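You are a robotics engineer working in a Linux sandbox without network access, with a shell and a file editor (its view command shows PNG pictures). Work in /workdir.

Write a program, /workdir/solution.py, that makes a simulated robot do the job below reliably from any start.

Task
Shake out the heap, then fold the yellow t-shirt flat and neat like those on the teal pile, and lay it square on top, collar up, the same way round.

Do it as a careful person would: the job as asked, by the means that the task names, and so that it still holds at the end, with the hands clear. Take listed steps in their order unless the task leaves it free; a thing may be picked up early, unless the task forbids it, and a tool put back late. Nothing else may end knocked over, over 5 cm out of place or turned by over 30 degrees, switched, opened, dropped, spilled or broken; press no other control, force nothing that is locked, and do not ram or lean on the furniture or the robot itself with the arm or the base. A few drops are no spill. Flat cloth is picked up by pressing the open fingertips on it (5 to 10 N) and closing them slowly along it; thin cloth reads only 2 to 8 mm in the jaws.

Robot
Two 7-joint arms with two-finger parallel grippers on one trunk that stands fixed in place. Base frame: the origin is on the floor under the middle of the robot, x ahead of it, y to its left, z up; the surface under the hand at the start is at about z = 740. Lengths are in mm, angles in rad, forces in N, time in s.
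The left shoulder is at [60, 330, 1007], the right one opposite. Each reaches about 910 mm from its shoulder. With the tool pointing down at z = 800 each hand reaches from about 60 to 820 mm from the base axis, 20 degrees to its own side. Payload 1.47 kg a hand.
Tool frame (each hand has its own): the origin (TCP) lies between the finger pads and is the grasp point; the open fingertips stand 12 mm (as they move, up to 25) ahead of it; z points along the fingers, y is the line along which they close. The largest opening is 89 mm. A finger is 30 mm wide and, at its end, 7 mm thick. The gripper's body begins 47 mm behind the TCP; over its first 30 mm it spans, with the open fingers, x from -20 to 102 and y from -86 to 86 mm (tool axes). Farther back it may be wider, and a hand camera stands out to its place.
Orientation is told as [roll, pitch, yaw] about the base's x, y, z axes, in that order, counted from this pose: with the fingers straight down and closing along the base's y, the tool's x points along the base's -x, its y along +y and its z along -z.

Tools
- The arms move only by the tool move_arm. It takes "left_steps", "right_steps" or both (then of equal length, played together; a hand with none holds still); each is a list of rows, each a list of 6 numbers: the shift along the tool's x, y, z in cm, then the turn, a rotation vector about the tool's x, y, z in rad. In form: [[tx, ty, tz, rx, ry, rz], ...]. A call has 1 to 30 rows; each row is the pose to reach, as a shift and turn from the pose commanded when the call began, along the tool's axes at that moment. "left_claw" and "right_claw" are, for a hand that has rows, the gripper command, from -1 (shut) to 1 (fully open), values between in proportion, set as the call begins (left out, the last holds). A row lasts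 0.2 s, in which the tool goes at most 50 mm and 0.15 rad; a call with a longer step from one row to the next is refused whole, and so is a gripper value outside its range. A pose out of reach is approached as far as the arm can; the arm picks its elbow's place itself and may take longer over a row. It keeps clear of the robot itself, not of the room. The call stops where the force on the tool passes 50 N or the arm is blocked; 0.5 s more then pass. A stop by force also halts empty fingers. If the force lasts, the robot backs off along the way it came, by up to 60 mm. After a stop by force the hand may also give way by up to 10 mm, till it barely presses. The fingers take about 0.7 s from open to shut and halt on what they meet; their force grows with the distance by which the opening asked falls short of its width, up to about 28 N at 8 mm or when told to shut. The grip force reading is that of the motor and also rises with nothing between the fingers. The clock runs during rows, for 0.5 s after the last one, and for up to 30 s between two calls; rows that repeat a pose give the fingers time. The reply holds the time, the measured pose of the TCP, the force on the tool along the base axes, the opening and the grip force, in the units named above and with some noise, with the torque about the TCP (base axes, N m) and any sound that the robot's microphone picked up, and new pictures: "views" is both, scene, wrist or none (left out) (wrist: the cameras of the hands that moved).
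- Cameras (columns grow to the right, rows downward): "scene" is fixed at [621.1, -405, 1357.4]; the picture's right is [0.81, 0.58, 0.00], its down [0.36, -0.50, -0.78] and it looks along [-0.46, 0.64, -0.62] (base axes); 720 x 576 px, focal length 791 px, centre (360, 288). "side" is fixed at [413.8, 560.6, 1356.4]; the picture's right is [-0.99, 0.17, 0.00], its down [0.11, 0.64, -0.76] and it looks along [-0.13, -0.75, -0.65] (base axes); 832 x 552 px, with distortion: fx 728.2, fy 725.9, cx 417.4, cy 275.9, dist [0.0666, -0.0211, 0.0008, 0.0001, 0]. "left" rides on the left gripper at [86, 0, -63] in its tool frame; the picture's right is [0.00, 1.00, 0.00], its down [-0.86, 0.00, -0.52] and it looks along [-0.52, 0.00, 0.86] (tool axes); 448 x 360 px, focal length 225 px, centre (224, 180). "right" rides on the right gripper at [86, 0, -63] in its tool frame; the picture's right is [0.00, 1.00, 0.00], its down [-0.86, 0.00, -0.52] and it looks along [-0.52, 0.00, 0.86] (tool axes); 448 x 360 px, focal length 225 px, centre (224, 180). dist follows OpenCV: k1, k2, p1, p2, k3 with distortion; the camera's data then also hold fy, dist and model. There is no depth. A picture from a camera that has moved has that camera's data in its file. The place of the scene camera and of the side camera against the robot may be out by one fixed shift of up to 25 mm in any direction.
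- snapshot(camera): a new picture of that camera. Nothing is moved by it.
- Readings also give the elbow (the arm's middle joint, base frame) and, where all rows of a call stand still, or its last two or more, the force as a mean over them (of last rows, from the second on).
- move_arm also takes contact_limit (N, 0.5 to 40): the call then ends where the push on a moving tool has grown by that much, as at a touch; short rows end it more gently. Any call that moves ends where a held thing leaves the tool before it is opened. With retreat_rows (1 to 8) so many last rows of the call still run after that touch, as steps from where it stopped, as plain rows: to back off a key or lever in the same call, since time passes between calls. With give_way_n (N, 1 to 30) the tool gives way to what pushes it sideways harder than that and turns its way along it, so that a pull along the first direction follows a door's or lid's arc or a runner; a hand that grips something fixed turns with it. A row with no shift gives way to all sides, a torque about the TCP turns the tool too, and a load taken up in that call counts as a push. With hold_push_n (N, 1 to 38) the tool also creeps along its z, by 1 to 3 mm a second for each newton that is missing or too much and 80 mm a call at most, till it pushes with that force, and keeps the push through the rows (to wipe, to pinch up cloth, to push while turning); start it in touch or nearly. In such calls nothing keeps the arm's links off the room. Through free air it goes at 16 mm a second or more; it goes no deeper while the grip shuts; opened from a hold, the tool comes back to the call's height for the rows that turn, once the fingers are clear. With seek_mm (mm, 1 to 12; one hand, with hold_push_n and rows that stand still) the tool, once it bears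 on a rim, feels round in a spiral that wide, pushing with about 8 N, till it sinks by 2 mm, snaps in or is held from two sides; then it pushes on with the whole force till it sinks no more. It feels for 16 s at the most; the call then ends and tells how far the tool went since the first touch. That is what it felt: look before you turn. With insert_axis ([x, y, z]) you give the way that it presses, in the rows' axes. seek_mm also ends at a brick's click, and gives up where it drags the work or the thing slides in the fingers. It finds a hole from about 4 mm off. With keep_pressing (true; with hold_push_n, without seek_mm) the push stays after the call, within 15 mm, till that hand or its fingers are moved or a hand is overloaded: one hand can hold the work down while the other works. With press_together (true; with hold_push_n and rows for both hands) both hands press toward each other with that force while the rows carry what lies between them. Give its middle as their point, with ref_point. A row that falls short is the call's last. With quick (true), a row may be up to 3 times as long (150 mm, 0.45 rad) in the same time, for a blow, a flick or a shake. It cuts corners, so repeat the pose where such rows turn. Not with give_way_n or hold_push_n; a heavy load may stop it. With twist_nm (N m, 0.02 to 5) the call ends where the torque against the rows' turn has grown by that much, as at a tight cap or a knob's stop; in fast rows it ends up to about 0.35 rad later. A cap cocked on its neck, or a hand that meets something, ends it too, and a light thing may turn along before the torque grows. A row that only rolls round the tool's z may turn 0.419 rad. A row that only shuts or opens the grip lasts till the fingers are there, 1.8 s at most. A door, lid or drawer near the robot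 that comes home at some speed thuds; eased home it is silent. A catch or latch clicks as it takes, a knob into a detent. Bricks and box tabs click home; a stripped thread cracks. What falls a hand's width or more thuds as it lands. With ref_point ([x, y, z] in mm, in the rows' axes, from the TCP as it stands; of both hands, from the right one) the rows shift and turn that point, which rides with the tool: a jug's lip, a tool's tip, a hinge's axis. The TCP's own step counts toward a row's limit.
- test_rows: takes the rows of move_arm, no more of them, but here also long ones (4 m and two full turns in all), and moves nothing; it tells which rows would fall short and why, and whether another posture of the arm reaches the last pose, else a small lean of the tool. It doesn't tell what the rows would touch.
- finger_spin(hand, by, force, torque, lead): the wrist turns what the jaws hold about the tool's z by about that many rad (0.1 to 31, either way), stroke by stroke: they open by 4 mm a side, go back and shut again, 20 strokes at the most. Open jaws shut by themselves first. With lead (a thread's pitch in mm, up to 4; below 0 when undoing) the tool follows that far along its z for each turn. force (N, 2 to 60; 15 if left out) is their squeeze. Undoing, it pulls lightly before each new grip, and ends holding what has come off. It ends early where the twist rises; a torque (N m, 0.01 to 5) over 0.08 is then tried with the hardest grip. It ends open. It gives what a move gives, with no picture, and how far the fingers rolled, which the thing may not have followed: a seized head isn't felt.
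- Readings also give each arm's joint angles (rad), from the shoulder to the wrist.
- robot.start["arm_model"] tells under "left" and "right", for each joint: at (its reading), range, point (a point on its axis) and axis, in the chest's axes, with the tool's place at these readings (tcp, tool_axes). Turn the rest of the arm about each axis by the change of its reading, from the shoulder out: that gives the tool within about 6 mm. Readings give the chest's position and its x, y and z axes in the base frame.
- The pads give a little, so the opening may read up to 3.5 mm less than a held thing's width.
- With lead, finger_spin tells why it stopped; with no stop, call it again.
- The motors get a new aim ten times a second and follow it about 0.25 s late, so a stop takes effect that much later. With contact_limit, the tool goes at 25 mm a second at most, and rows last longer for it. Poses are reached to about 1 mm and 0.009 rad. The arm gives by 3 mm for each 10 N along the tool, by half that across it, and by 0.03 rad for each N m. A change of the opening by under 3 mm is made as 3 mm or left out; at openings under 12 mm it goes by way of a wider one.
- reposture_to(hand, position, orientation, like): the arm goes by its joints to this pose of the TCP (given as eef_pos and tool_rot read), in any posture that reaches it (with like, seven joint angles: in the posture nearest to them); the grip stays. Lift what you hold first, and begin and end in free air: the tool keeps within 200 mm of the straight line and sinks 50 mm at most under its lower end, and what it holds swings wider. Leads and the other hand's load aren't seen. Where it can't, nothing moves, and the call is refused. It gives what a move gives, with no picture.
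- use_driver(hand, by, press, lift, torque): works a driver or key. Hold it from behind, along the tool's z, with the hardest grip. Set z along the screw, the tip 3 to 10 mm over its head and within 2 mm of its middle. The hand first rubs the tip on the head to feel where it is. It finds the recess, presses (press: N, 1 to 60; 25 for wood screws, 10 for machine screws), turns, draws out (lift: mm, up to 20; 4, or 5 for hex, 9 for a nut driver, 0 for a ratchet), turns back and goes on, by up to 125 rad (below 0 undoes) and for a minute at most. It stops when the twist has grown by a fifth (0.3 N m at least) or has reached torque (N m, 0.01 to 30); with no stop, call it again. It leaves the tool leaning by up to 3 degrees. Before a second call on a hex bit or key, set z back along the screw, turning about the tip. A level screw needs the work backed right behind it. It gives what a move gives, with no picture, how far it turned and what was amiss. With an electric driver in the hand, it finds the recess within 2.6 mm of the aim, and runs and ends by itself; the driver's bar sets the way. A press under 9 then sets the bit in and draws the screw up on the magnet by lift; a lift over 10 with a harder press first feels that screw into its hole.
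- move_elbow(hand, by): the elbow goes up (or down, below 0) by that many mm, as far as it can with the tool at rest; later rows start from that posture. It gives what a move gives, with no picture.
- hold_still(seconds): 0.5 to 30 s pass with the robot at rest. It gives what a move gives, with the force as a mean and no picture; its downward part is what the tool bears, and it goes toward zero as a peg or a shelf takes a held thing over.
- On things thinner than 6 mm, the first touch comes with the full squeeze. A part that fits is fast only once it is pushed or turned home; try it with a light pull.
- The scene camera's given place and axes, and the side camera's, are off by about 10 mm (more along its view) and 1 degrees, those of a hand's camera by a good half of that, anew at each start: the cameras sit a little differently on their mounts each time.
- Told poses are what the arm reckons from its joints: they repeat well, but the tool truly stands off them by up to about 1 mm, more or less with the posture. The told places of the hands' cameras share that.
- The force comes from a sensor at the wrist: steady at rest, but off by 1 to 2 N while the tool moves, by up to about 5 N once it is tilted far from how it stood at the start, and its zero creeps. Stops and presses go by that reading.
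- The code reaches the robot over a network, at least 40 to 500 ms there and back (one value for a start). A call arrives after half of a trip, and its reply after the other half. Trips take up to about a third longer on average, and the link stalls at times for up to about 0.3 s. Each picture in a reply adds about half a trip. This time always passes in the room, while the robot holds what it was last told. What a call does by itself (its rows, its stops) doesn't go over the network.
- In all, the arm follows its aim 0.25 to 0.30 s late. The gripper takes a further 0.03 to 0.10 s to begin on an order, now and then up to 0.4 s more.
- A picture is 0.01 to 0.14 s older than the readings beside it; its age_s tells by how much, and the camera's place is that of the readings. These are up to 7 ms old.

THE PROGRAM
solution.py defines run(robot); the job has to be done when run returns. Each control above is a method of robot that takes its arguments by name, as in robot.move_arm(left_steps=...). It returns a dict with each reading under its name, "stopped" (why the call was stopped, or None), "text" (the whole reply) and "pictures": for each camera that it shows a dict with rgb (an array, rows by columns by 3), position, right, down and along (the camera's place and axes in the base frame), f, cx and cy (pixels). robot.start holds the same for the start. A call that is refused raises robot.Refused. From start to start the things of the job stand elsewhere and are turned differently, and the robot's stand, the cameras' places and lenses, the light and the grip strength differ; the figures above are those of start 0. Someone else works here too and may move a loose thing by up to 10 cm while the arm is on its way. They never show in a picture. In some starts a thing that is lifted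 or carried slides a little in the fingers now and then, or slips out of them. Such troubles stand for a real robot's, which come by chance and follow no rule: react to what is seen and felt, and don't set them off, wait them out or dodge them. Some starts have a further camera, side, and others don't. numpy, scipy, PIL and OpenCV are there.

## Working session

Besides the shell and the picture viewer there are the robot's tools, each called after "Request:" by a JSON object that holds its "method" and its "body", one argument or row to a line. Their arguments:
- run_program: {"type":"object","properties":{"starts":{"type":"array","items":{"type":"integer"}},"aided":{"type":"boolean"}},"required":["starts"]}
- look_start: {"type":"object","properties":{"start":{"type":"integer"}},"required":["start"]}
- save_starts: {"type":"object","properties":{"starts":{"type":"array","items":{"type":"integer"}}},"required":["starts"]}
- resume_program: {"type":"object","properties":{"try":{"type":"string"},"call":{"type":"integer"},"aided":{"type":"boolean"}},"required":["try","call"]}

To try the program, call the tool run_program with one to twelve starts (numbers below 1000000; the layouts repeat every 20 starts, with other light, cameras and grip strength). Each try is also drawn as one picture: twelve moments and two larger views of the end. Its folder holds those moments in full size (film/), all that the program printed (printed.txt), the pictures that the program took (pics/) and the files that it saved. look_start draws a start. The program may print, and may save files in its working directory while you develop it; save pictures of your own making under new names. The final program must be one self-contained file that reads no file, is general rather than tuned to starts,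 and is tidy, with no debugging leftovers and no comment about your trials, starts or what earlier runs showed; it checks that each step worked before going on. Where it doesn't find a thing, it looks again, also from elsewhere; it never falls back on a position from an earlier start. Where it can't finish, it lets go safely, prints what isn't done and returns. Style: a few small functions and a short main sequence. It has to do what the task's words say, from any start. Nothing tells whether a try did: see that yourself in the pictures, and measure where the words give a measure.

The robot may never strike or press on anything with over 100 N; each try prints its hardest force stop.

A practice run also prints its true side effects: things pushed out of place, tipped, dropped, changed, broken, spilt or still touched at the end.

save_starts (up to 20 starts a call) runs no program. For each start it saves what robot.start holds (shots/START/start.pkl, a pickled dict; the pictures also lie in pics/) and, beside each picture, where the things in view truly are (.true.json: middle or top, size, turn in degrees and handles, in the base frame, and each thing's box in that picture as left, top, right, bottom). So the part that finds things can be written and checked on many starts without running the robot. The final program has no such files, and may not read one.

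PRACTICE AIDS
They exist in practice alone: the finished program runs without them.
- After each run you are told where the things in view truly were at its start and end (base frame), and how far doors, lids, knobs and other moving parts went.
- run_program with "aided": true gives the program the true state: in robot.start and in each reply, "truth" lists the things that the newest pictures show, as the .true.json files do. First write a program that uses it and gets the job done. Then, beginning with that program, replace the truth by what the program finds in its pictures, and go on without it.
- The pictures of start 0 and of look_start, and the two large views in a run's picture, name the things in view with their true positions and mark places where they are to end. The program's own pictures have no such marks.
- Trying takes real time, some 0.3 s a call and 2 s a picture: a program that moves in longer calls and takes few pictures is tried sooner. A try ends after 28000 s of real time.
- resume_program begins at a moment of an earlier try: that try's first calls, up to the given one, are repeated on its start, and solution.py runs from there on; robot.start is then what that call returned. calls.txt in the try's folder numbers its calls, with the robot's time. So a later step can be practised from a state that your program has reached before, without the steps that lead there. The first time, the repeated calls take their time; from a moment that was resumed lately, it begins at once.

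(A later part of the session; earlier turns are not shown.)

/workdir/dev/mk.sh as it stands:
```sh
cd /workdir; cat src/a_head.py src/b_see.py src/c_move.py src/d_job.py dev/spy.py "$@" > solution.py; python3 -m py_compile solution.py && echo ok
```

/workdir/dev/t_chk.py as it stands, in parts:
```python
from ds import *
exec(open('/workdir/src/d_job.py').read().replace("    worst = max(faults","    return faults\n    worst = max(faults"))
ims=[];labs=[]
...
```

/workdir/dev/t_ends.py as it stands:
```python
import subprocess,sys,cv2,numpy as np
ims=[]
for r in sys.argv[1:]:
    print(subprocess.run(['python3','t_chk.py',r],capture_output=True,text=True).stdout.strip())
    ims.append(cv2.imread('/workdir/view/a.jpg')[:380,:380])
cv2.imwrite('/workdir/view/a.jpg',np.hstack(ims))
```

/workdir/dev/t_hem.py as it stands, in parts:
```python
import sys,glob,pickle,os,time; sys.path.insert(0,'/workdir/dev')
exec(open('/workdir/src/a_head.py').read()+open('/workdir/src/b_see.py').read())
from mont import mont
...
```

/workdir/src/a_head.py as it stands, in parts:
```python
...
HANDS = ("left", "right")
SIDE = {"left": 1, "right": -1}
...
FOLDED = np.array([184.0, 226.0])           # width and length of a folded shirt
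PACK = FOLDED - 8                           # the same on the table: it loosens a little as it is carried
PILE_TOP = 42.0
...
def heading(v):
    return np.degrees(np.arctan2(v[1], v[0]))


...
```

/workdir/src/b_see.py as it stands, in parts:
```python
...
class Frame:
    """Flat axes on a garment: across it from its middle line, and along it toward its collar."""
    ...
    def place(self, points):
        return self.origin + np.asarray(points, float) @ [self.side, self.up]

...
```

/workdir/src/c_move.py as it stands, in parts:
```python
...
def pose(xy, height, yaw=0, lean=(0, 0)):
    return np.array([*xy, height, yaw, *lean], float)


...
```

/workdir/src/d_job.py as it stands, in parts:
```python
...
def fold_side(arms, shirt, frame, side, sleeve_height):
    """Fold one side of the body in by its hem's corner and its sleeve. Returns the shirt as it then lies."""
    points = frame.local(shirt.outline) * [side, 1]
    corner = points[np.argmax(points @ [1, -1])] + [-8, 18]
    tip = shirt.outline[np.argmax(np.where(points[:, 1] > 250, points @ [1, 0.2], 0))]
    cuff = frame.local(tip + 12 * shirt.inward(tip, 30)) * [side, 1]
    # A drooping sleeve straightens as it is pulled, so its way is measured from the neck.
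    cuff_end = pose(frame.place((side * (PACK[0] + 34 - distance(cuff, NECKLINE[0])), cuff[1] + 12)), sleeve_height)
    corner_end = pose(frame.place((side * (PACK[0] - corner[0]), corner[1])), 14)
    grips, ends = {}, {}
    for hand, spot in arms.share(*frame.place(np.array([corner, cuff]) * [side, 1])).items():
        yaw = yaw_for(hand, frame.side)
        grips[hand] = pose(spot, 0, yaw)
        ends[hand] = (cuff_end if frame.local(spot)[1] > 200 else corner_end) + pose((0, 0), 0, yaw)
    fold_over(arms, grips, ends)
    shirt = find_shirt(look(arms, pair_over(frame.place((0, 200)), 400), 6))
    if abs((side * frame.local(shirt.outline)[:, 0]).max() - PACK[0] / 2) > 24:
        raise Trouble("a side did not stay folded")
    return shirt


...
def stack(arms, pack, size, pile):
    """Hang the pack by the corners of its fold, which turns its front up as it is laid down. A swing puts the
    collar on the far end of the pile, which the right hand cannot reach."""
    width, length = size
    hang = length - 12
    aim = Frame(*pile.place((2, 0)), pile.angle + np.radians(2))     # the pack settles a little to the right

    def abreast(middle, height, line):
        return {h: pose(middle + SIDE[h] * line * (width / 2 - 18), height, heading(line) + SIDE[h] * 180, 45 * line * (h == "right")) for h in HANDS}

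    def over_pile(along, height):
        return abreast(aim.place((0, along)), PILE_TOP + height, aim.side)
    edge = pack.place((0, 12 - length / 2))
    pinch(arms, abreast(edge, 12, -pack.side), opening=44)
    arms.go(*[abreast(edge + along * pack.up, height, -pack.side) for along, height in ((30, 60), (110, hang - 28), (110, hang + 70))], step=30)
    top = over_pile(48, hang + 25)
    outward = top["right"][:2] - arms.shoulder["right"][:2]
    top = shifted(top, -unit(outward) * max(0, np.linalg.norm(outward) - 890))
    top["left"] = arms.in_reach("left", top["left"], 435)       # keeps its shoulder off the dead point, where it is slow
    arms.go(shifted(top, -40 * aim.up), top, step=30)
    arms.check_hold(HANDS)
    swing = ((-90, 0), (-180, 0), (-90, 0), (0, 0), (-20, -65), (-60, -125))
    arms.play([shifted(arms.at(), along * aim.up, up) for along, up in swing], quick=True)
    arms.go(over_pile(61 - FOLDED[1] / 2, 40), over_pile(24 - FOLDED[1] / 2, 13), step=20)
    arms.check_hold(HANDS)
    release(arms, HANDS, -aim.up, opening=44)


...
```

Request:
{"method": "resume_program", "body": {
  "try": "018_start92",
  "call": 165,
  "aided": true
}}

```text
start 92: the program ran to its end; ended at 464 s after 18 calls; force stops 0; side effects: none; picture: runs/024_start92/film.png
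truly, at the start (base frame, mm): yellow t-shirt middle [417.0, 41.0, 772.0], its own corners (two of the hem, then the upper outer ends) [[496.0, 46.0, 741.0], [424.0, 37.0, 741.0], [368.0, 139.0, 741.0], [472.0, -36.0, 741.0]], the middle of its top edge [333.0, 63.0, 745.0], 20% lying open; folded teal t-shirt middle [422.0, 523.0, 771.0], turned -91.0 degrees; folded teal t-shirt middle [432.0, 524.0, 750.0], turned -94.0 degrees
truly, at the end (base frame, mm): yellow t-shirt middle [418.0, 520.0, 796.0], its own corners (two of the hem, then the upper outer ends) [[511.0, 559.0, 786.0], [489.0, 477.0, 796.0], [469.0, 573.0, 797.0], [449.0, 505.0, 788.0]], the middle of its top edge [539.0, 498.0, 778.0], 26% lying open; folded teal t-shirt middle [422.0, 523.0, 771.0], turned -91.0 degrees; folded teal t-shirt middle [432.0, 524.0, 750.0], turned -94.0 degrees
```

```bash
cd /workdir; grep "OBS\|>>>\|VARIANT\|stack/pinch\|stack t" runs/02[34]*/log.txt | cut -d: -f2- | cut -c1-200; cd dev; python3 t_ends.py 021 023 024
```

```text
VARIANT 018_start92:165 obs=1,inset=(45,18),depth=22,top=54
#1 stack/pinch t=431.6 wall=16 l:[437  68 784] w43.7 F[0 0 1] r:[440 -56 779] w44.0 F[0 0 0]
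#2 stack/pinch t=433.1 wall=27 l:[437  68 773] w44.0 F[-1  1  5] r:[441 -51 771] w44.3 F[ 0 -2  6]
#3 stack/pinch t=435.2 wall=49 l:[439  68 774] w6.5 F[1 0 6] r:[441 -49 770] w7.1 F[-1 -2  9]
   OBS pinched own [[4, -171, -7], [-26, -161, 0], [58, -104, 1], [-10, -87, 13]] neck [[-12, -181, -9]] quad [[74, -177, -1], [-96, -170, -2], [-77, 6, -11], [78, 3, -10]]
#5 stack t=438.7 wall=85 l:[ 324   62 1030] w6.5 F[0 0 0] r:[ 329  -60 1023] w7.1 F[0 1 0]
   OBS lifted own [[34, -20, -178], [-31, -22, -167], [60, -1, -124], [-10, -20, -108]] neck [[-9, 7, -207]] quad [[77, -48, -163], [-83, -57, -148], [-83, 0, 10], [75, 9, -54]]
#7 stack t=443.8 wall=132 l:[ 473  557 1029] w6.5 F[-1  0  0] r:[ 470  436 1017] w6.8 F[ 0  1 -1]
   OBS carried own [[46, -25, -180], [-25, -20, -165], [57, -6, -120], [-4, -19, -116]] neck [[-9, 12, -205]] quad [[73, -60, -160], [-88, -46, -148], [-64, 24, -60], [75, 13, -51]]
#9 stack t=446.7 wall=166 l:[414 556 905] w6.5 F[0 0 0] r:[411 436 892] w6.8 F[0 1 0]
   OBS swung own [[57, 112, -95], [-27, 103, -90], [58, 79, -82], [-11, 69, -95]] neck [[1, 135, -134]] quad [[72, -17, -23], [-82, -4, 4], [-68, 138, -130], [89, 134, -117]]
#11 stack t=449.1 wall=194 l:[348 565 822] w6.5 F[2 0 4] r:[348 442 814] w6.8 F[2 1 2]
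   OBS laid own [[50, 164, -10], [-37, 147, -5], [53, 122, 0], [-18, 114, -11]] neck [[-10, 193, -22]] quad [[78, -7, 2], [-82, 0, 8], [-80, 191, -14], [86, 185, -5]]
VARIANT 018_start92:165 obs=1,inset=(58,18),depth=16,top=50
#1 stack/pinch t=431.6 wall=15 l:[444  56 783] w43.7 F[-1  0  0] r:[446 -56 780] w44.0 F[0 0 0]
#2 stack/pinch t=433.1 wall=29 l:[444  55 772] w44.0 F[-1  2  7] r:[447 -51 770] w44.3 F[ 0 -2  7]
#3 stack/pinch t=435.0 wall=51 l:[446  54 774] w7.1 F[ 0 -1  7] r:[446 -49 770] w7.1 F[-1 -2  9]
   OBS pinched own [[0, -175, -6], [-25, -165, 2], [57, -109, 1], [-10, -91, 13]] neck [[-12, -186, -9]] quad [[73, -181, -1], [-97, -176, -2], [-75, 3, -5], [72, 10, 0]]
#5 stack t=438.4 wall=86 l:[ 330   49 1037] w6.8 F[ 0 -1  0] r:[ 336  -60 1030] w6.8 F[0 1 0]
   OBS lifted own [[26, -13, -182], [-31, -20, -170], [55, 3, -129], [-13, -15, -109]] neck [[-17, 13, -210]] quad [[-72, -68, -149], [-81, -2, 7], [68, 18, -70], [79, -31, -140]]
#7 stack t=443.6 wall=159 l:[ 470  548 1037] w6.8 F[-1 -1  0] r:[ 466  438 1024] w6.8 F[ 0  2 -1]
   OBS carried own [[32, -20, -184], [-30, -16, -170], [55, -4, -125], [-12, -17, -112]] neck [[-13, 11, -209]] quad [[-69, -66, -149], [-68, 19, -48], [72, 15, -54], [70, -53, -168]]
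#9 stack t=446.9 wall=221 l:[410 547 912] w6.8 F[ 0 -1  0] r:[406 437 900] w6.8 F[0 2 0]
   OBS swung own [[39, 113, -102], [-40, 102, -97], [50, 81, -91], [-18, 54, -94]] neck [[-15, 138, -141]] quad [[74, -13, -19], [-80, -4, 3], [-68, 153, -141], [64, 140, -132]]
#11 stack t=449.3 wall=270 l:[342 554 822] w7.1 F[ 2 -1  4] r:[343 443 815] w6.5 F[1 0 3]
   OBS laid own [[32, 166, -11], [-48, 146, -1], [46, 124, 0], [-22, 105, -9]] neck [[-27, 196, -19]] quad [[76, -1, -1], [-81, -2, 6], [-76, 204, -15], [61, 195, -9]]
>>> check: the folded shirt sticks out
92 018 lo [ -85. -115.] hi [105. 119.] box [170. 222.] | edge 0.53 teal 0.00 size 0.35 out 1.08* ang 0.01 col 0.35 smooth 0.27 | true [[75, -113], [-76, -108], [-81, 101], [86, 98]] neck [ -3. 108.] top 37
92 018 lo [ -89. -106.] hi [ 94. 122.] box [168. 218.] | edge 0.36 teal 0.01 size 0.08 out 0.59 ang 0.04 col 0.55 smooth 0.30 | true [[-78, -105], [-76, 114], [91, 106], [79, -97]] neck [ -6. 115.] top 36
92 018 lo [ -90. -110.] hi [ 87. 123.] box [162. 221.] | edge 0.42 teal 0.09 size 0.35 out 0.88* ang 0.40 col 0.85 smooth 0.33 | true [[-78, -110], [-91, 105], [64, 113], [68, -101]] neck [-24. 114.] top 40
```

View /workdir/view/a.jpg

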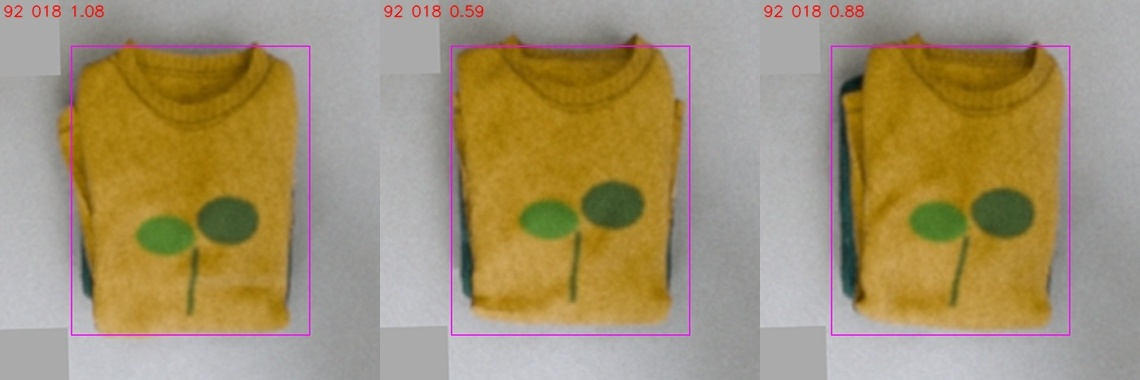

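```bash
cd /workdir; mkdir -p old/v19; cp src/* old/v19/; python3 - <<'E'
s=open('src/a_head.py').read()
s=s.replace("PACK = FOLDED - 8                           # the same on the table: it loosens a little as it is carried","PACK = FOLDED - 4                           # the same on the table: it loosens a little as it is carried")
open('src/a_head.py','w').write(s)
s=open('src/d_job.py').read()
s=s.replace("PACK[0] + 34 -","PACK[0] + 36 -")
old=s[s.index("    width, length = size\n"):s.index("    def over_pile")]
new='''    width, length = size
    hang = length - 22
    insets = {"left": 43, "right": 18}      # far enough in to hold the flaps too; the leaning right hand creeps inward
    aim = Frame(*pile.place((2, 0)), pile.angle + np.radians(2))     # the pack settles a little to the right

    def abreast(middle, height, line):
        return {h: pose(middle + SIDE[h] * line * (width / 2 - insets[h]), height, heading(line) + SIDE[h] * 180, 45 * line * (h == "right")) for h in HANDS}

'''
s=s.replace(old,new)
s=s.replace("edge = pack.place((0, 12 - length / 2))","edge = pack.place((0, length / 2 - hang))")
s=s.replace("over_pile(61 - FOLDED[1] / 2, 40), over_pile(24 - FOLDED[1] / 2, 13)","over_pile(65 - FOLDED[1] / 2, 40), over_pile(28 - FOLDED[1] / 2, 13)")
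open('src/d_job.py','w').write(s)
E
diff old/v19/d_job.py src/d_job.py; cat dev/cap.py dev/watch.py; sed -n 1,60p dev/mock.py
```

```text
117c117
<     cuff_end = pose(frame.place((side * (PACK[0] + 34 - distance(cuff, NECKLINE[0])), cuff[1] + 12)), sleeve_height)
---
>     cuff_end = pose(frame.place((side * (PACK[0] + 36 - distance(cuff, NECKLINE[0])), cuff[1] + 12)), sleeve_height)
186c186,187
<     hang = length - 12
---
>     hang = length - 22
>     insets = {"left": 43, "right": 18}      # far enough in to hold the flaps too; the leaning right hand creeps inward
190c191
<         return {h: pose(middle + SIDE[h] * line * (width / 2 - 18), height, heading(line) + SIDE[h] * 180, 45 * line * (h == "right")) for h in HANDS}
---
>         return {h: pose(middle + SIDE[h] * line * (width / 2 - insets[h]), height, heading(line) + SIDE[h] * 180, 45 * line * (h == "right")) for h in HANDS}
194c195
<     edge = pack.place((0, 12 - length / 2))
---
>     edge = pack.place((0, length / 2 - hang))
205c206
<     arms.go(over_pile(61 - FOLDED[1] / 2, 40), over_pile(24 - FOLDED[1] / 2, 13), step=20)
---
>     arms.go(over_pile(65 - FOLDED[1] / 2, 40), over_pile(28 - FOLDED[1] / 2, 13), step=20)
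CAP = 600
import sys,glob,time,collections,os
run,limit=sys.argv[1],int(sys.argv[2])
for _ in range(400):
    time.sleep(30)
    c=collections.Counter(l for f in glob.glob(f'/workdir/runs/{run}_*/log.txt') for l in open(f) if 'Setback' in l)
    if c and max(c.values())>=limit: open('/workdir/STOP','w').close(); break
    if os.path.exists('/tmp/nowatch'): break
import pickle,sys,glob,numpy as np,os,time
os.makedirs('/tmp/mock_start7',exist_ok=True); os.chdir('/tmp/mock_start7')
src=''.join(open('/workdir/src/'+f).read() for f in ('a_head.py','b_see.py','c_move.py','d_job.py'))
exec(src)
class Mock:
    class Refused(Exception): pass
    def __init__(s):
        s.start=pickle.load(open('/workdir/shots/7/start.pkl','rb')); s.r={k:v for k,v in s.start.items() if k!='pictures'}; s.r['stopped']=None
    def move_arm(s,**kw):
        k=3 if kw.get('quick') else 1
        for h in HANDS:
            rows=kw.get(h+'_steps')
            if rows is None: continue
            assert 1<=len(rows)<=30
            rows=np.array(rows); P=np.vstack([np.zeros(3),rows[:,:3]*10]); R=Rot.from_rotvec(np.vstack([np.zeros(3),rows[:,3:]]))
            d=np.linalg.norm(np.diff(P,axis=0),axis=1).max(); a=(R[:-1].inv()*R[1:]).magnitude().max()
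            assert d<=50*k and a<=.15*k,(d,a)
            R00=Rot.from_euler('xyz',s.r[h+'_tool_rot'])*TOOL_DOWN
            for q,rr in zip(P[1:],R[1:]):
                ax=(R00*rr).apply([0,0,1]); wr=np.array(s.r[h+'_eef_pos'])+R00.apply(q)-247*ax-[60,SIDE[h]*330,1007]
                sp=np.hypot(wr@ax,np.linalg.norm(np.cross(wr,ax))-76)
                if not 165<sp<635: print('   REACH',h,round(sp))
            R0=Rot.from_euler('xyz',s.r[h+'_tool_rot'])*TOOL_DOWN
            s.r[h+'_eef_pos']=np.array(s.r[h+'_eef_pos'])+R0.apply(P[-1]); s.r[h+'_tool_rot']=(R0*R[-1]*TOOL_DOWN.inv()).as_euler('xyz')
            if h+'_claw' in kw:
                assert -1<=kw[h+'_claw']<=1
                s.r[h+'_grip_width']=max(3,(kw[h+'_claw']+1)*44.5)
            n=len(rows)
        s.r['time_s']+=n*.2+.5
        f=sys._getframe(1); names=[]
        while f.f_code.co_name!='run': names.append(f.f_code.co_name); f=f.f_back
        print(round(s.r['time_s']),'/'.join(names[::-1][1:-1]),*[np.round(p).astype(int) for p in Arms.at(type('A',(),{'reading':s.r})).values()])
        return dict(s.r)
    def reposture_to(s,**kw): return dict(s.r)
    def hold_still(s,**kw): return dict(s.r)
    def snapshot(s,camera): return s.start
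seq=sys.argv[1:]
real=top_view
def top_view(pics,h):
    f=seq.pop(0)
    if f=='heap': return real([Mock().start['pictures'][c] for c in HANDS],h)
    return real(pickle.load(open('/workdir/runs/'+f+'.pkl','rb'))['pics'],h)
t=time.time()
try: run(Mock())
except IndexError as e: print('end of pictures',e)
print(time.time()-t)
```

```bash
cd /workdir; ls runs | grep "^01[78]" | tr '\n' ' '; python3 dev/mock.py heap 014_start17/k017_open 014_start0/k057_open 014_start9/k044_open 014_start2/k082_open 016_start43/k045_open 016_start43/k072_open 017_start78/k061_open 017_start70/k117_open 014_start13/k111_open 017_start60/k083_side 017_start60/k093_side 014_start13/k140_half 014_start17/k103_pile 014_start17/k105_pile 014_start17/k118_end | tail -22; sh dev/mk.sh dev/cap.py; rm -f STOP /tmp/nowatch; nohup setsid python3 dev/watch.py 025 10 >/dev/null 2>&1 &
```

```text
017_start60 017_start63 017_start65 017_start66 017_start67 017_start69 017_start70 017_start71 017_start74 017_start76 017_start77 017_start78 018_start80 018_start81 018_start82 018_start84 018_start85 018_start88 018_start90 018_start92 018_start93 018_start95 018_start98 018_start99 278 loosen/pull_out/close_on_cloth [454  76  -6 103   0   0] [ 360 -430  280  -90    0    0]
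279 loosen/pull_out/close_on_cloth [454  76  -6 103   0   0] [ 360 -430  280  -90    0    0]
282 loosen/pull_out/draw_out/go [ 450 -105  540  103   19  -21] [ 360 -430  280  -90    0    0]
284 loosen/pull_out/draw_out [ 450 -105  540  103   19  -21] [ 360 -430  280  -90    0    0]
287 loosen/pull_out/draw_out/go [450 275  20 103   0   0] [ 360 -430  280  -90    0    0]
288 loosen/pull_out/draw_out/release [450 275  20 103   0   0] [ 360 -430  280  -90    0    0]
290 loosen/pull_out/draw_out/release/go [450 315  90 103   0   0] [ 360 -430  280  -90    0    0]
292 locate_shirt/look/go [450 338 321  90   0 -31] [ 450 -288  321  -90    0   31]
293 locate_shirt/look/go [450 618 321  90   0 -31] [450  -8 321 -90   0  31]
296 locate_shirt/look/go [600 338 321  90   0 -31] [ 600 -288  321  -90    0   31]
298 loosen/pull_out/go [409 543 130  90   0   0] [ 360 -430  280  -90    0    0]
299 loosen/pull_out/go [410 543   0  90   0   0] [ 360 -430  280  -90    0    0]
300 loosen/pull_out/close_on_cloth [410 543  -6  90   0   0] [ 360 -430  280  -90    0    0]
301 loosen/pull_out/close_on_cloth [410 543  -6  90   0   0] [ 360 -430  280  -90    0    0]
306 loosen/pull_out/draw_out/go [ 450 -105  540   90   19  -21] [ 360 -430  280  -90    0    0]
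308 loosen/pull_out/draw_out [ 450 -105  540   90   19  -21] [ 360 -430  280  -90    0    0]
312 loosen/pull_out/draw_out/go [450 275  20  90   0   0] [ 360 -430  280  -90    0    0]
313 loosen/pull_out/draw_out/release [450 275  20  90   0   0] [ 360 -430  280  -90    0    0]
314 loosen/pull_out/draw_out/release/go [450 315  90  90   0   0] [ 360 -430  280  -90    0    0]
316 locate_shirt/look/go [450 338 321  90   0 -31] [ 450 -288  321  -90    0   31]
end of pictures pop from empty list
2.9679512977600098
ok
```

Request:
{"method": "run_program", "body": {
  "starts": [200,201,202,203,204,206,207,209,211,212,217,218],
  "aided": true
}}

```text
start 200: the program ran to its end; ended at 436 s after 166 calls; force stops 0; side effects: none; picture: runs/025_start200/film.png
truly, at the start (base frame, mm): yellow t-shirt middle [417.0, 41.0, 772.0], its own corners (two of the hem, then the upper outer ends) [[496.0, 45.0, 741.0], [424.0, 36.0, 741.0], [368.0, 139.0, 741.0], [472.0, -36.0, 741.0]], the middle of its top edge [333.0, 63.0, 745.0], 20% lying open; folded teal t-shirt middle [426.0, 507.0, 771.0], turned -100.0 degrees; folded teal t-shirt middle [435.0, 505.0, 750.0], turned -103.0 degrees
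truly, at the end (base frame, mm): yellow t-shirt middle [407.0, 517.0, 795.0], its own corners (two of the hem, then the upper outer ends) [[507.0, 553.0, 786.0], [473.0, 464.0, 787.0], [446.0, 538.0, 797.0], [470.0, 530.0, 789.0]], the middle of its top edge [527.0, 500.0, 783.0], 28% lying open

start 201: the program ran to its end; ended at 329 s after 121 calls; force stops 0; side effects: none; picture: runs/025_start201/film.png
truly, at the start (base frame, mm): yellow t-shirt middle [417.0, 41.0, 772.0], its own corners (two of the hem, then the upper outer ends) [[496.0, 46.0, 741.0], [424.0, 37.0, 741.0], [368.0, 139.0, 741.0], [472.0, -36.0, 741.0]], the middle of its top edge [333.0, 63.0, 745.0], 20% lying open; tea towel middle [806.0, -232.0, 763.0], its own corners [[816.0, -93.0, 741.0], [737.0, -239.0, 741.0], [878.0, -339.0, 741.0], [884.0, -200.0, 752.0]], 23% lying open; folded teal t-shirt middle [416.0, 542.0, 771.0], turned -96.0 degrees
truly, at the end (base frame, mm): yellow t-shirt middle [399.0, 545.0, 795.0], its own corners (two of the hem, then the upper outer ends) [[465.0, 593.0, 788.0], [453.0, 477.0, 788.0], [466.0, 520.0, 785.0], [423.0, 532.0, 786.0]], the middle of its top edge [527.0, 534.0, 783.0], 29% lying open; folded teal t-shirt middle [426.0, 539.0, 750.0], turned -99.0 degrees

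start 202: the program ran to its end; ended at 701 s after 277 calls; force stops 0; side effects: none; picture: runs/025_start202/film.png
truly, at the start (base frame, mm): yellow t-shirt middle [417.0, 41.0, 772.0], its own corners (two of the hem, then the upper outer ends) [[496.0, 46.0, 741.0], [424.0, 37.0, 741.0], [368.0, 139.0, 741.0], [472.0, -36.0, 741.0]], the middle of its top edge [333.0, 63.0, 745.0], 20% lying open; folded teal t-shirt middle [380.0, 544.0, 771.0], turned -105.0 degrees; folded teal t-shirt middle [389.0, 544.0, 750.0], turned -107.0 degrees
truly, at the end (base frame, mm): yellow t-shirt middle [438.0, 209.0, 761.0], its own corners (two of the hem, then the upper outer ends) [[411.0, 52.0, 744.0], [498.0, 20.0, 750.0], [459.0, 310.0, 780.0], [423.0, 253.0, 741.0]], the middle of its top edge [491.0, 240.0, 742.0], 23% lying open; folded teal t-shirt middle [379.0, 544.0, 771.0], turned -105.0 degrees; folded teal t-shirt middle [389.0, 544.0, 750.0], turned -107.0 degrees

start 203: the program ran to its end; ended at 410 s after 164 calls; force stops 0; side effects: none; picture: runs/025_start203/film.png
truly, at the start (base frame, mm): yellow t-shirt middle [423.0, 59.0, 772.0], its own corners (two of the hem, then the upper outer ends) [[344.0, 55.0, 741.0], [416.0, 64.0, 741.0], [472.0, -39.0, 741.0], [368.0, 136.0, 741.0]], the middle of its top edge [507.0, 37.0, 745.0], 20% lying open
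truly, at the end (base frame, mm): yellow t-shirt middle [379.0, 548.0, 794.0], its own corners (two of the hem, then the upper outer ends) [[468.0, 607.0, 786.0], [473.0, 516.0, 788.0], [430.0, 592.0, 799.0], [428.0, 504.0, 794.0]], the middle of its top edge [498.0, 530.0, 783.0], 28% lying open; folded teal t-shirt middle [396.0, 549.0, 771.0], turned -89.0 degrees; folded teal t-shirt middle [406.0, 553.0, 750.0], turned -92.0 degrees

start 204: the program ran to its end; ended at 504 s after 191 calls; force stops 0; side effects: none; picture: runs/025_start204/film.png
truly, at the start (base frame, mm): yellow t-shirt middle [423.0, 59.0, 772.0], its own corners (two of the hem, then the upper outer ends) [[344.0, 55.0, 741.0], [416.0, 64.0, 741.0], [472.0, -39.0, 741.0], [368.0, 136.0, 741.0]], the middle of its top edge [507.0, 37.0, 745.0], 20% lying open; folded teal t-shirt middle [376.0, 540.0, 771.0], turned -75.0 degrees; folded teal t-shirt middle [386.0, 552.0, 750.0], turned -77.0 degrees
truly, at the end (base frame, mm): yellow t-shirt middle [355.0, 532.0, 796.0], its own corners (two of the hem, then the upper outer ends) [[433.0, 583.0, 787.0], [429.0, 533.0, 788.0], [378.0, 557.0, 807.0], [367.0, 555.0, 799.0]], the middle of its top edge [477.0, 553.0, 783.0], 27% lying open; folded teal t-shirt middle [376.0, 540.0, 771.0], turned -75.0 degrees; folded teal t-shirt middle [386.0, 552.0, 750.0], turned -77.0 degrees

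start 206: the program ran to its end; ended at 345 s after 135 calls; force stops 0; side effects: none; picture: runs/025_start206/film.png
truly, at the start (base frame, mm): yellow t-shirt middle [423.0, 59.0, 772.0], its own corners (two of the hem, then the upper outer ends) [[344.0, 55.0, 741.0], [416.0, 64.0, 741.0], [472.0, -39.0, 741.0], [368.0, 136.0, 741.0]], the middle of its top edge [507.0, 37.0, 745.0], 20% lying open; folded teal t-shirt middle [432.0, 484.0, 771.0], turned -72.0 degrees; folded teal t-shirt middle [441.0, 495.0, 750.0], turned -74.0 degrees
truly, at the end (base frame, mm): yellow t-shirt middle [419.0, 482.0, 794.0], its own corners (two of the hem, then the upper outer ends) [[491.0, 553.0, 788.0], [516.0, 481.0, 788.0], [463.0, 492.0, 793.0], [439.0, 475.0, 794.0]], the middle of its top edge [526.0, 529.0, 783.0], 27% lying open; folded teal t-shirt middle [432.0, 484.0, 771.0], turned -72.0 degrees; folded teal t-shirt middle [441.0, 495.0, 750.0], turned -74.0 degrees

start 207: the program ran to its end; ended at 613 s after 249 calls; force stops 0; side effects: none; picture: runs/025_start207/film.png
truly, at the start (base frame, mm): yellow t-shirt middle [423.0, 59.0, 772.0], its own corners (two of the hem, then the upper outer ends) [[344.0, 55.0, 741.0], [416.0, 64.0, 741.0], [472.0, -39.0, 741.0], [368.0, 136.0, 741.0]], the middle of its top edge [507.0, 37.0, 745.0], 20% lying open; folded teal t-shirt middle [401.0, 538.0, 771.0], turned -81.0 degrees; folded teal t-shirt middle [413.0, 549.0, 750.0], turned -84.0 degrees
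truly, at the end (base frame, mm): yellow t-shirt middle [357.0, 52.0, 746.0], its own corners (two of the hem, then the upper outer ends) [[474.0, -111.0, 742.0], [287.0, -205.0, 749.0], [497.0, 45.0, 748.0], [472.0, 232.0, 744.0]], the middle of its top edge [327.0, 227.0, 757.0], 59% lying open; folded teal t-shirt middle [402.0, 538.0, 771.0], turned -81.0 degrees; folded teal t-shirt middle [413.0, 550.0, 750.0], turned -84.0 degrees

start 209: the program ran to its end; ended at 606 s after 259 calls; force stops 0; side effects: none; picture: runs/025_start209/film.png
truly, at the start (base frame, mm): yellow t-shirt middle [417.0, 41.0, 772.0], its own corners (two of the hem, then the upper outer ends) [[496.0, 46.0, 741.0], [424.0, 37.0, 741.0], [368.0, 139.0, 741.0], [472.0, -36.0, 741.0]], the middle of its top edge [333.0, 63.0, 745.0], 20% lying open; folded teal t-shirt middle [430.0, 517.0, 771.0], turned -65.0 degrees
truly, at the end (base frame, mm): yellow t-shirt middle [432.0, 198.0, 760.0], its own corners (two of the hem, then the upper outer ends) [[394.0, 18.0, 742.0], [466.0, -7.0, 749.0], [443.0, 319.0, 752.0], [406.0, 246.0, 741.0]], the middle of its top edge [471.0, 268.0, 752.0], 24% lying open; folded teal t-shirt middle [430.0, 517.0, 771.0], turned -65.0 degrees; folded teal t-shirt middle [438.0, 523.0, 750.0], turned -68.0 degrees

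start 211: the program ran to its end; ended at 682 s after 286 calls; force stops 0; side effects: none; picture: runs/025_start211/film.png
truly, at the start (base frame, mm): yellow t-shirt middle [417.0, 41.0, 772.0], its own corners (two of the hem, then the upper outer ends) [[496.0, 46.0, 741.0], [424.0, 37.0, 741.0], [368.0, 139.0, 741.0], [472.0, -36.0, 741.0]], the middle of its top edge [333.0, 63.0, 745.0], 20% lying open; folded teal t-shirt middle [438.0, 480.0, 771.0], turned -87.0 degrees; folded teal t-shirt middle [449.0, 486.0, 750.0], turned -90.0 degrees
truly, at the end (base frame, mm): yellow t-shirt middle [411.0, 480.0, 795.0], its own corners (two of the hem, then the upper outer ends) [[505.0, 550.0, 786.0], [475.0, 442.0, 789.0], [452.0, 517.0, 795.0], [471.0, 438.0, 792.0]], the middle of its top edge [535.0, 472.0, 783.0], 29% lying open; folded teal t-shirt middle [438.0, 480.0, 771.0], turned -87.0 degrees; folded teal t-shirt middle [449.0, 486.0, 750.0], turned -90.0 degrees

start 212: the program ran to its end; ended at 326 s after 135 calls; force stops 0; side effects: none; picture: runs/025_start212/film.png
truly, at the start (base frame, mm): yellow t-shirt middle [417.0, 41.0, 772.0], its own corners (two of the hem, then the upper outer ends) [[496.0, 45.0, 741.0], [424.0, 36.0, 741.0], [368.0, 139.0, 741.0], [472.0, -36.0, 741.0]], the middle of its top edge [333.0, 63.0, 745.0], 20% lying open; folded teal t-shirt middle [423.0, 522.0, 771.0], turned -91.0 degrees; folded teal t-shirt middle [433.0, 524.0, 750.0], turned -94.0 degrees
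truly, at the end (base frame, mm): yellow t-shirt middle [398.0, 522.0, 795.0], its own corners (two of the hem, then the upper outer ends) [[483.0, 582.0, 788.0], [449.0, 454.0, 795.0], [455.0, 565.0, 797.0], [437.0, 504.0, 789.0]], the middle of its top edge [526.0, 522.0, 783.0], 28% lying open; folded teal t-shirt middle [422.0, 522.0, 771.0], turned -91.0 degrees; folded teal t-shirt middle [433.0, 524.0, 750.0], turned -94.0 degrees

start 217: the program ran to its end; ended at 601 s after 250 calls; force stops 0; side effects: tee is still touched; picture: runs/025_start217/film.png
truly, at the start (base frame, mm): yellow t-shirt middle [423.0, 59.0, 772.0], its own corners (two of the hem, then the upper outer ends) [[344.0, 55.0, 741.0], [416.0, 64.0, 741.0], [472.0, -39.0, 741.0], [368.0, 136.0, 741.0]], the middle of its top edge [507.0, 37.0, 745.0], 20% lying open
truly, at the end (base frame, mm): yellow t-shirt middle [435.0, 186.0, 757.0], its own corners (two of the hem, then the upper outer ends) [[385.0, 50.0, 742.0], [435.0, -9.0, 748.0], [444.0, 273.0, 757.0], [441.0, 224.0, 741.0]], the middle of its top edge [469.0, 189.0, 755.0], 26% lying open; folded teal t-shirt middle [419.0, 542.0, 771.0], turned -107.0 degrees; folded teal t-shirt middle [429.0, 543.0, 750.0], turned -110.0 degrees; tea towel middle [806.0, -232.0, 763.0], its own corners [[816.0, -94.0, 741.0], [737.0, -239.0, 741.0], [878.0, -340.0, 741.0], [884.0, -200.0, 752.0]], 23% lying open

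start 218: the program ran to its end; ended at 287 s after 121 calls; force stops 0; side effects: none; picture: runs/025_start218/film.png
truly, at the start (base frame, mm): yellow t-shirt middle [423.0, 59.0, 772.0], its own corners (two of the hem, then the upper outer ends) [[344.0, 55.0, 741.0], [416.0, 64.0, 741.0], [472.0, -39.0, 741.0], [368.0, 136.0, 741.0]], the middle of its top edge [507.0, 37.0, 745.0], 20% lying open; folded teal t-shirt middle [431.0, 557.0, 771.0], turned -97.0 degrees
truly, at the end (base frame, mm): yellow t-shirt middle [419.0, 555.0, 794.0], its own corners (two of the hem, then the upper outer ends) [[501.0, 603.0, 791.0], [478.0, 493.0, 791.0], [491.0, 573.0, 793.0], [445.0, 513.0, 797.0]], the middle of its top edge [539.0, 530.0, 783.0], 29% lying open; folded teal t-shirt middle [431.0, 556.0, 771.0], turned -98.0 degrees; folded teal t-shirt middle [441.0, 552.0, 750.0], turned -100.0 degrees
```

```bash
cd /workdir; touch /tmp/nowatch; rm -f STOP; grep ">>>\|STOPPED" runs/025*/log.txt | cut -c6-; cd dev; python3 t_chk.py 025
```

```text
025_start200/log.txt:>>> Setback: a move ended early: stopped in row 9 (left hand): the held thing left the tool; the commanded pose is now the measured one
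025_start200/log.txt:>>> The shirt lies folded on the pile.
025_start201/log.txt:>>> The shirt lies folded on the pile.
025_start202/log.txt:>>> Setback: the folded shirt differs in size
025_start202/log.txt:>>> Setback: the folded shirt has its collar off the middle
025_start202/log.txt:STOPPED
025_start203/log.txt:>>> The shirt lies folded on the pile.
025_start204/log.txt:>>> The shirt lies folded on the pile.
025_start206/log.txt:>>> The shirt lies folded on the pile.
025_start207/log.txt:>>> Setback: the folded shirt differs in size
025_start207/log.txt:STOPPED
025_start209/log.txt:>>> Setback: the folded shirt is not smooth
025_start209/log.txt:>>> Setback: the folded shirt differs in size
025_start209/log.txt:STOPPED
025_start211/log.txt:>>> Setback: the folded shirt differs in size
025_start211/log.txt:>>> The shirt lies folded on the pile.
025_start212/log.txt:>>> The shirt lies folded on the pile.
025_start217/log.txt:>>> Setback: the folded shirt sticks out
025_start217/log.txt:>>> Setback: the folded shirt sticks out
025_start217/log.txt:STOPPED
025_start218/log.txt:>>> The shirt lies folded on the pile.
200 166 lo [ -92. -123.] hi [102. 110.] box [183. 220.] | edge 0.41 teal 0.00 size 0.43 out 0.41 ang 0.17 col 0.10 smooth 0.79 | true [[-78, -116], [-83, 88], [98, 90], [83, -114]] neck [  8. 102.] top 39
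201 121 lo [ -92. -125.] hi [102. 117.] box [178. 231.] | edge 0.46 teal 0.00 size 0.70 out 0.83 ang 0.18 col 0.05 smooth 0.75 | true [[-81, -108], [-92, 103], [80, 98], [81, -115]] neck [  1. 112.] top 36
202 123 lo [-107. -128.] hi [105. 120.] box [187. 224.] | edge 0.61 teal 0.02 size 1.29* out 1.23* ang 1.11* col 0.70 smooth 0.67 | true [[-75, -125], [-119, 79], [76, 106], [75, -114]] neck [-34. 106.] top 34
202 258 lo [-101. -123.] hi [ 92. 110.] box [175. 217.] | edge 0.41 teal 0.01 size 0.42 out 0.63 ang 0.55 col 1.10* smooth 1.09* | true [[-81, -113], [-106, 77], [70, 99], [83, -110]] neck [-29.  99.] top 35
203 164 lo [-103. -122.] hi [ 99. 111.] box [182. 221.] | edge 0.44 teal 0.00 size 0.83 out 0.80 ang 0.32 col 0.75 smooth 0.61 | true [[-82, -114], [-108, 84], [79, 97], [87, -105]] neck [-21. 105.] top 35
204 191 lo [-100. -130.] hi [ 87. 109.] box [175. 225.] | edge 0.68 teal 0.04 size 0.58 out 0.48 ang 0.49 col 0.05 smooth 0.61 | true [[74, -116], [-79, -120], [-107, 86], [80, 88]] neck [-19.  99.] top 40
206 135 lo [ -86. -122.] hi [ 97. 113.] box [168. 221.] | edge 0.36 teal 0.02 size 0.42 out 0.52 ang 0.41 col 0.30 smooth 0.47 | true [[72, -116], [-85, -104], [-76, 100], [85, 100]] neck [ 14. 105.] top 33
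207 215 lo [-104. -114.] hi [103. 121.] box [188. 225.] | edge 0.46 teal 0.00 size 1.02* out 0.74 ang 0.02 col 0.30 smooth 0.73 | true [[88, -110], [-86, -104], [-103, 92], [91, 103]] neck [ -4. 115.] top 31
209 120 lo [-108. -131.] hi [ 86. 116.] box [172. 233.] | edge 0.74 teal 0.28 size 0.98* out 1.00* ang 0.77 col 0.40 smooth 1.04* | true [[70, -126], [-72, -120], [-112, 83], [52, 103]] neck [-37. 101.] top 45
209 240 lo [-110. -131.] hi [ 93. 117.] box [183. 236.] | edge 0.73 teal 0.08 size 0.97* out 0.89* ang 0.31 col 0.35 smooth 0.52 | true [[78, -122], [-81, -123], [-112, 88], [73, 95]] neck [-25. 105.] top 38
211 135 lo [ -98. -141.] hi [ 93. 111.] box [180. 232.] | edge 1.11* teal 0.00 size 1.18* out 0.53 ang 0.07 col 0.65 smooth 0.55 | true [[89, -106], [-79, -134], [-67, 113], [86, 95]] neck [-11. 101.] top 38
211 286 lo [ -99. -129.] hi [ 92. 109.] box [181. 223.] | edge 0.66 teal 0.00 size 0.58 out 0.47 ang 0.29 col 0.60 smooth 0.65 | true [[-90, -117], [-106, 72], [79, 94], [80, -114]] neck [-17.  99.] top 38
212 135 lo [ -93. -130.] hi [ 94. 110.] box [178. 230.] | edge 0.67 teal 0.00 size 0.61 out 0.45 ang 0.09 col 0.20 smooth 0.31 | true [[72, -121], [-79, -126], [-75, 99], [85, 94]] neck [  3. 104.] top 36
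217 122 lo [ -92. -116.] hi [106. 127.] box [180. 229.] | edge 0.57 teal 0.00 size 0.79 out 0.99* ang 0.10 col 0.10 smooth 0.35 | true [[-87, -109], [-86, 116], [83, 118], [83, -115]] neck [  4. 116.] top 34
217 230 lo [-106. -129.] hi [ 99. 114.] box [179. 223.] | edge 0.63 teal 0.01 size 0.93* out 1.14* ang 0.99* col 0.75 smooth 0.53 | true [[-78, -125], [-107, 85], [69, 101], [83, -110]] neck [-33.  98.] top 42
218 121 lo [-111. -118.] hi [ 86. 115.] box [182. 224.] | edge 0.75 teal 0.00 size 0.59 out 0.69 ang 0.23 col 0.15 smooth 0.27 | true [[-77, -109], [-114, 96], [75, 95], [81, -112]] neck [-16. 108.] top 36
```

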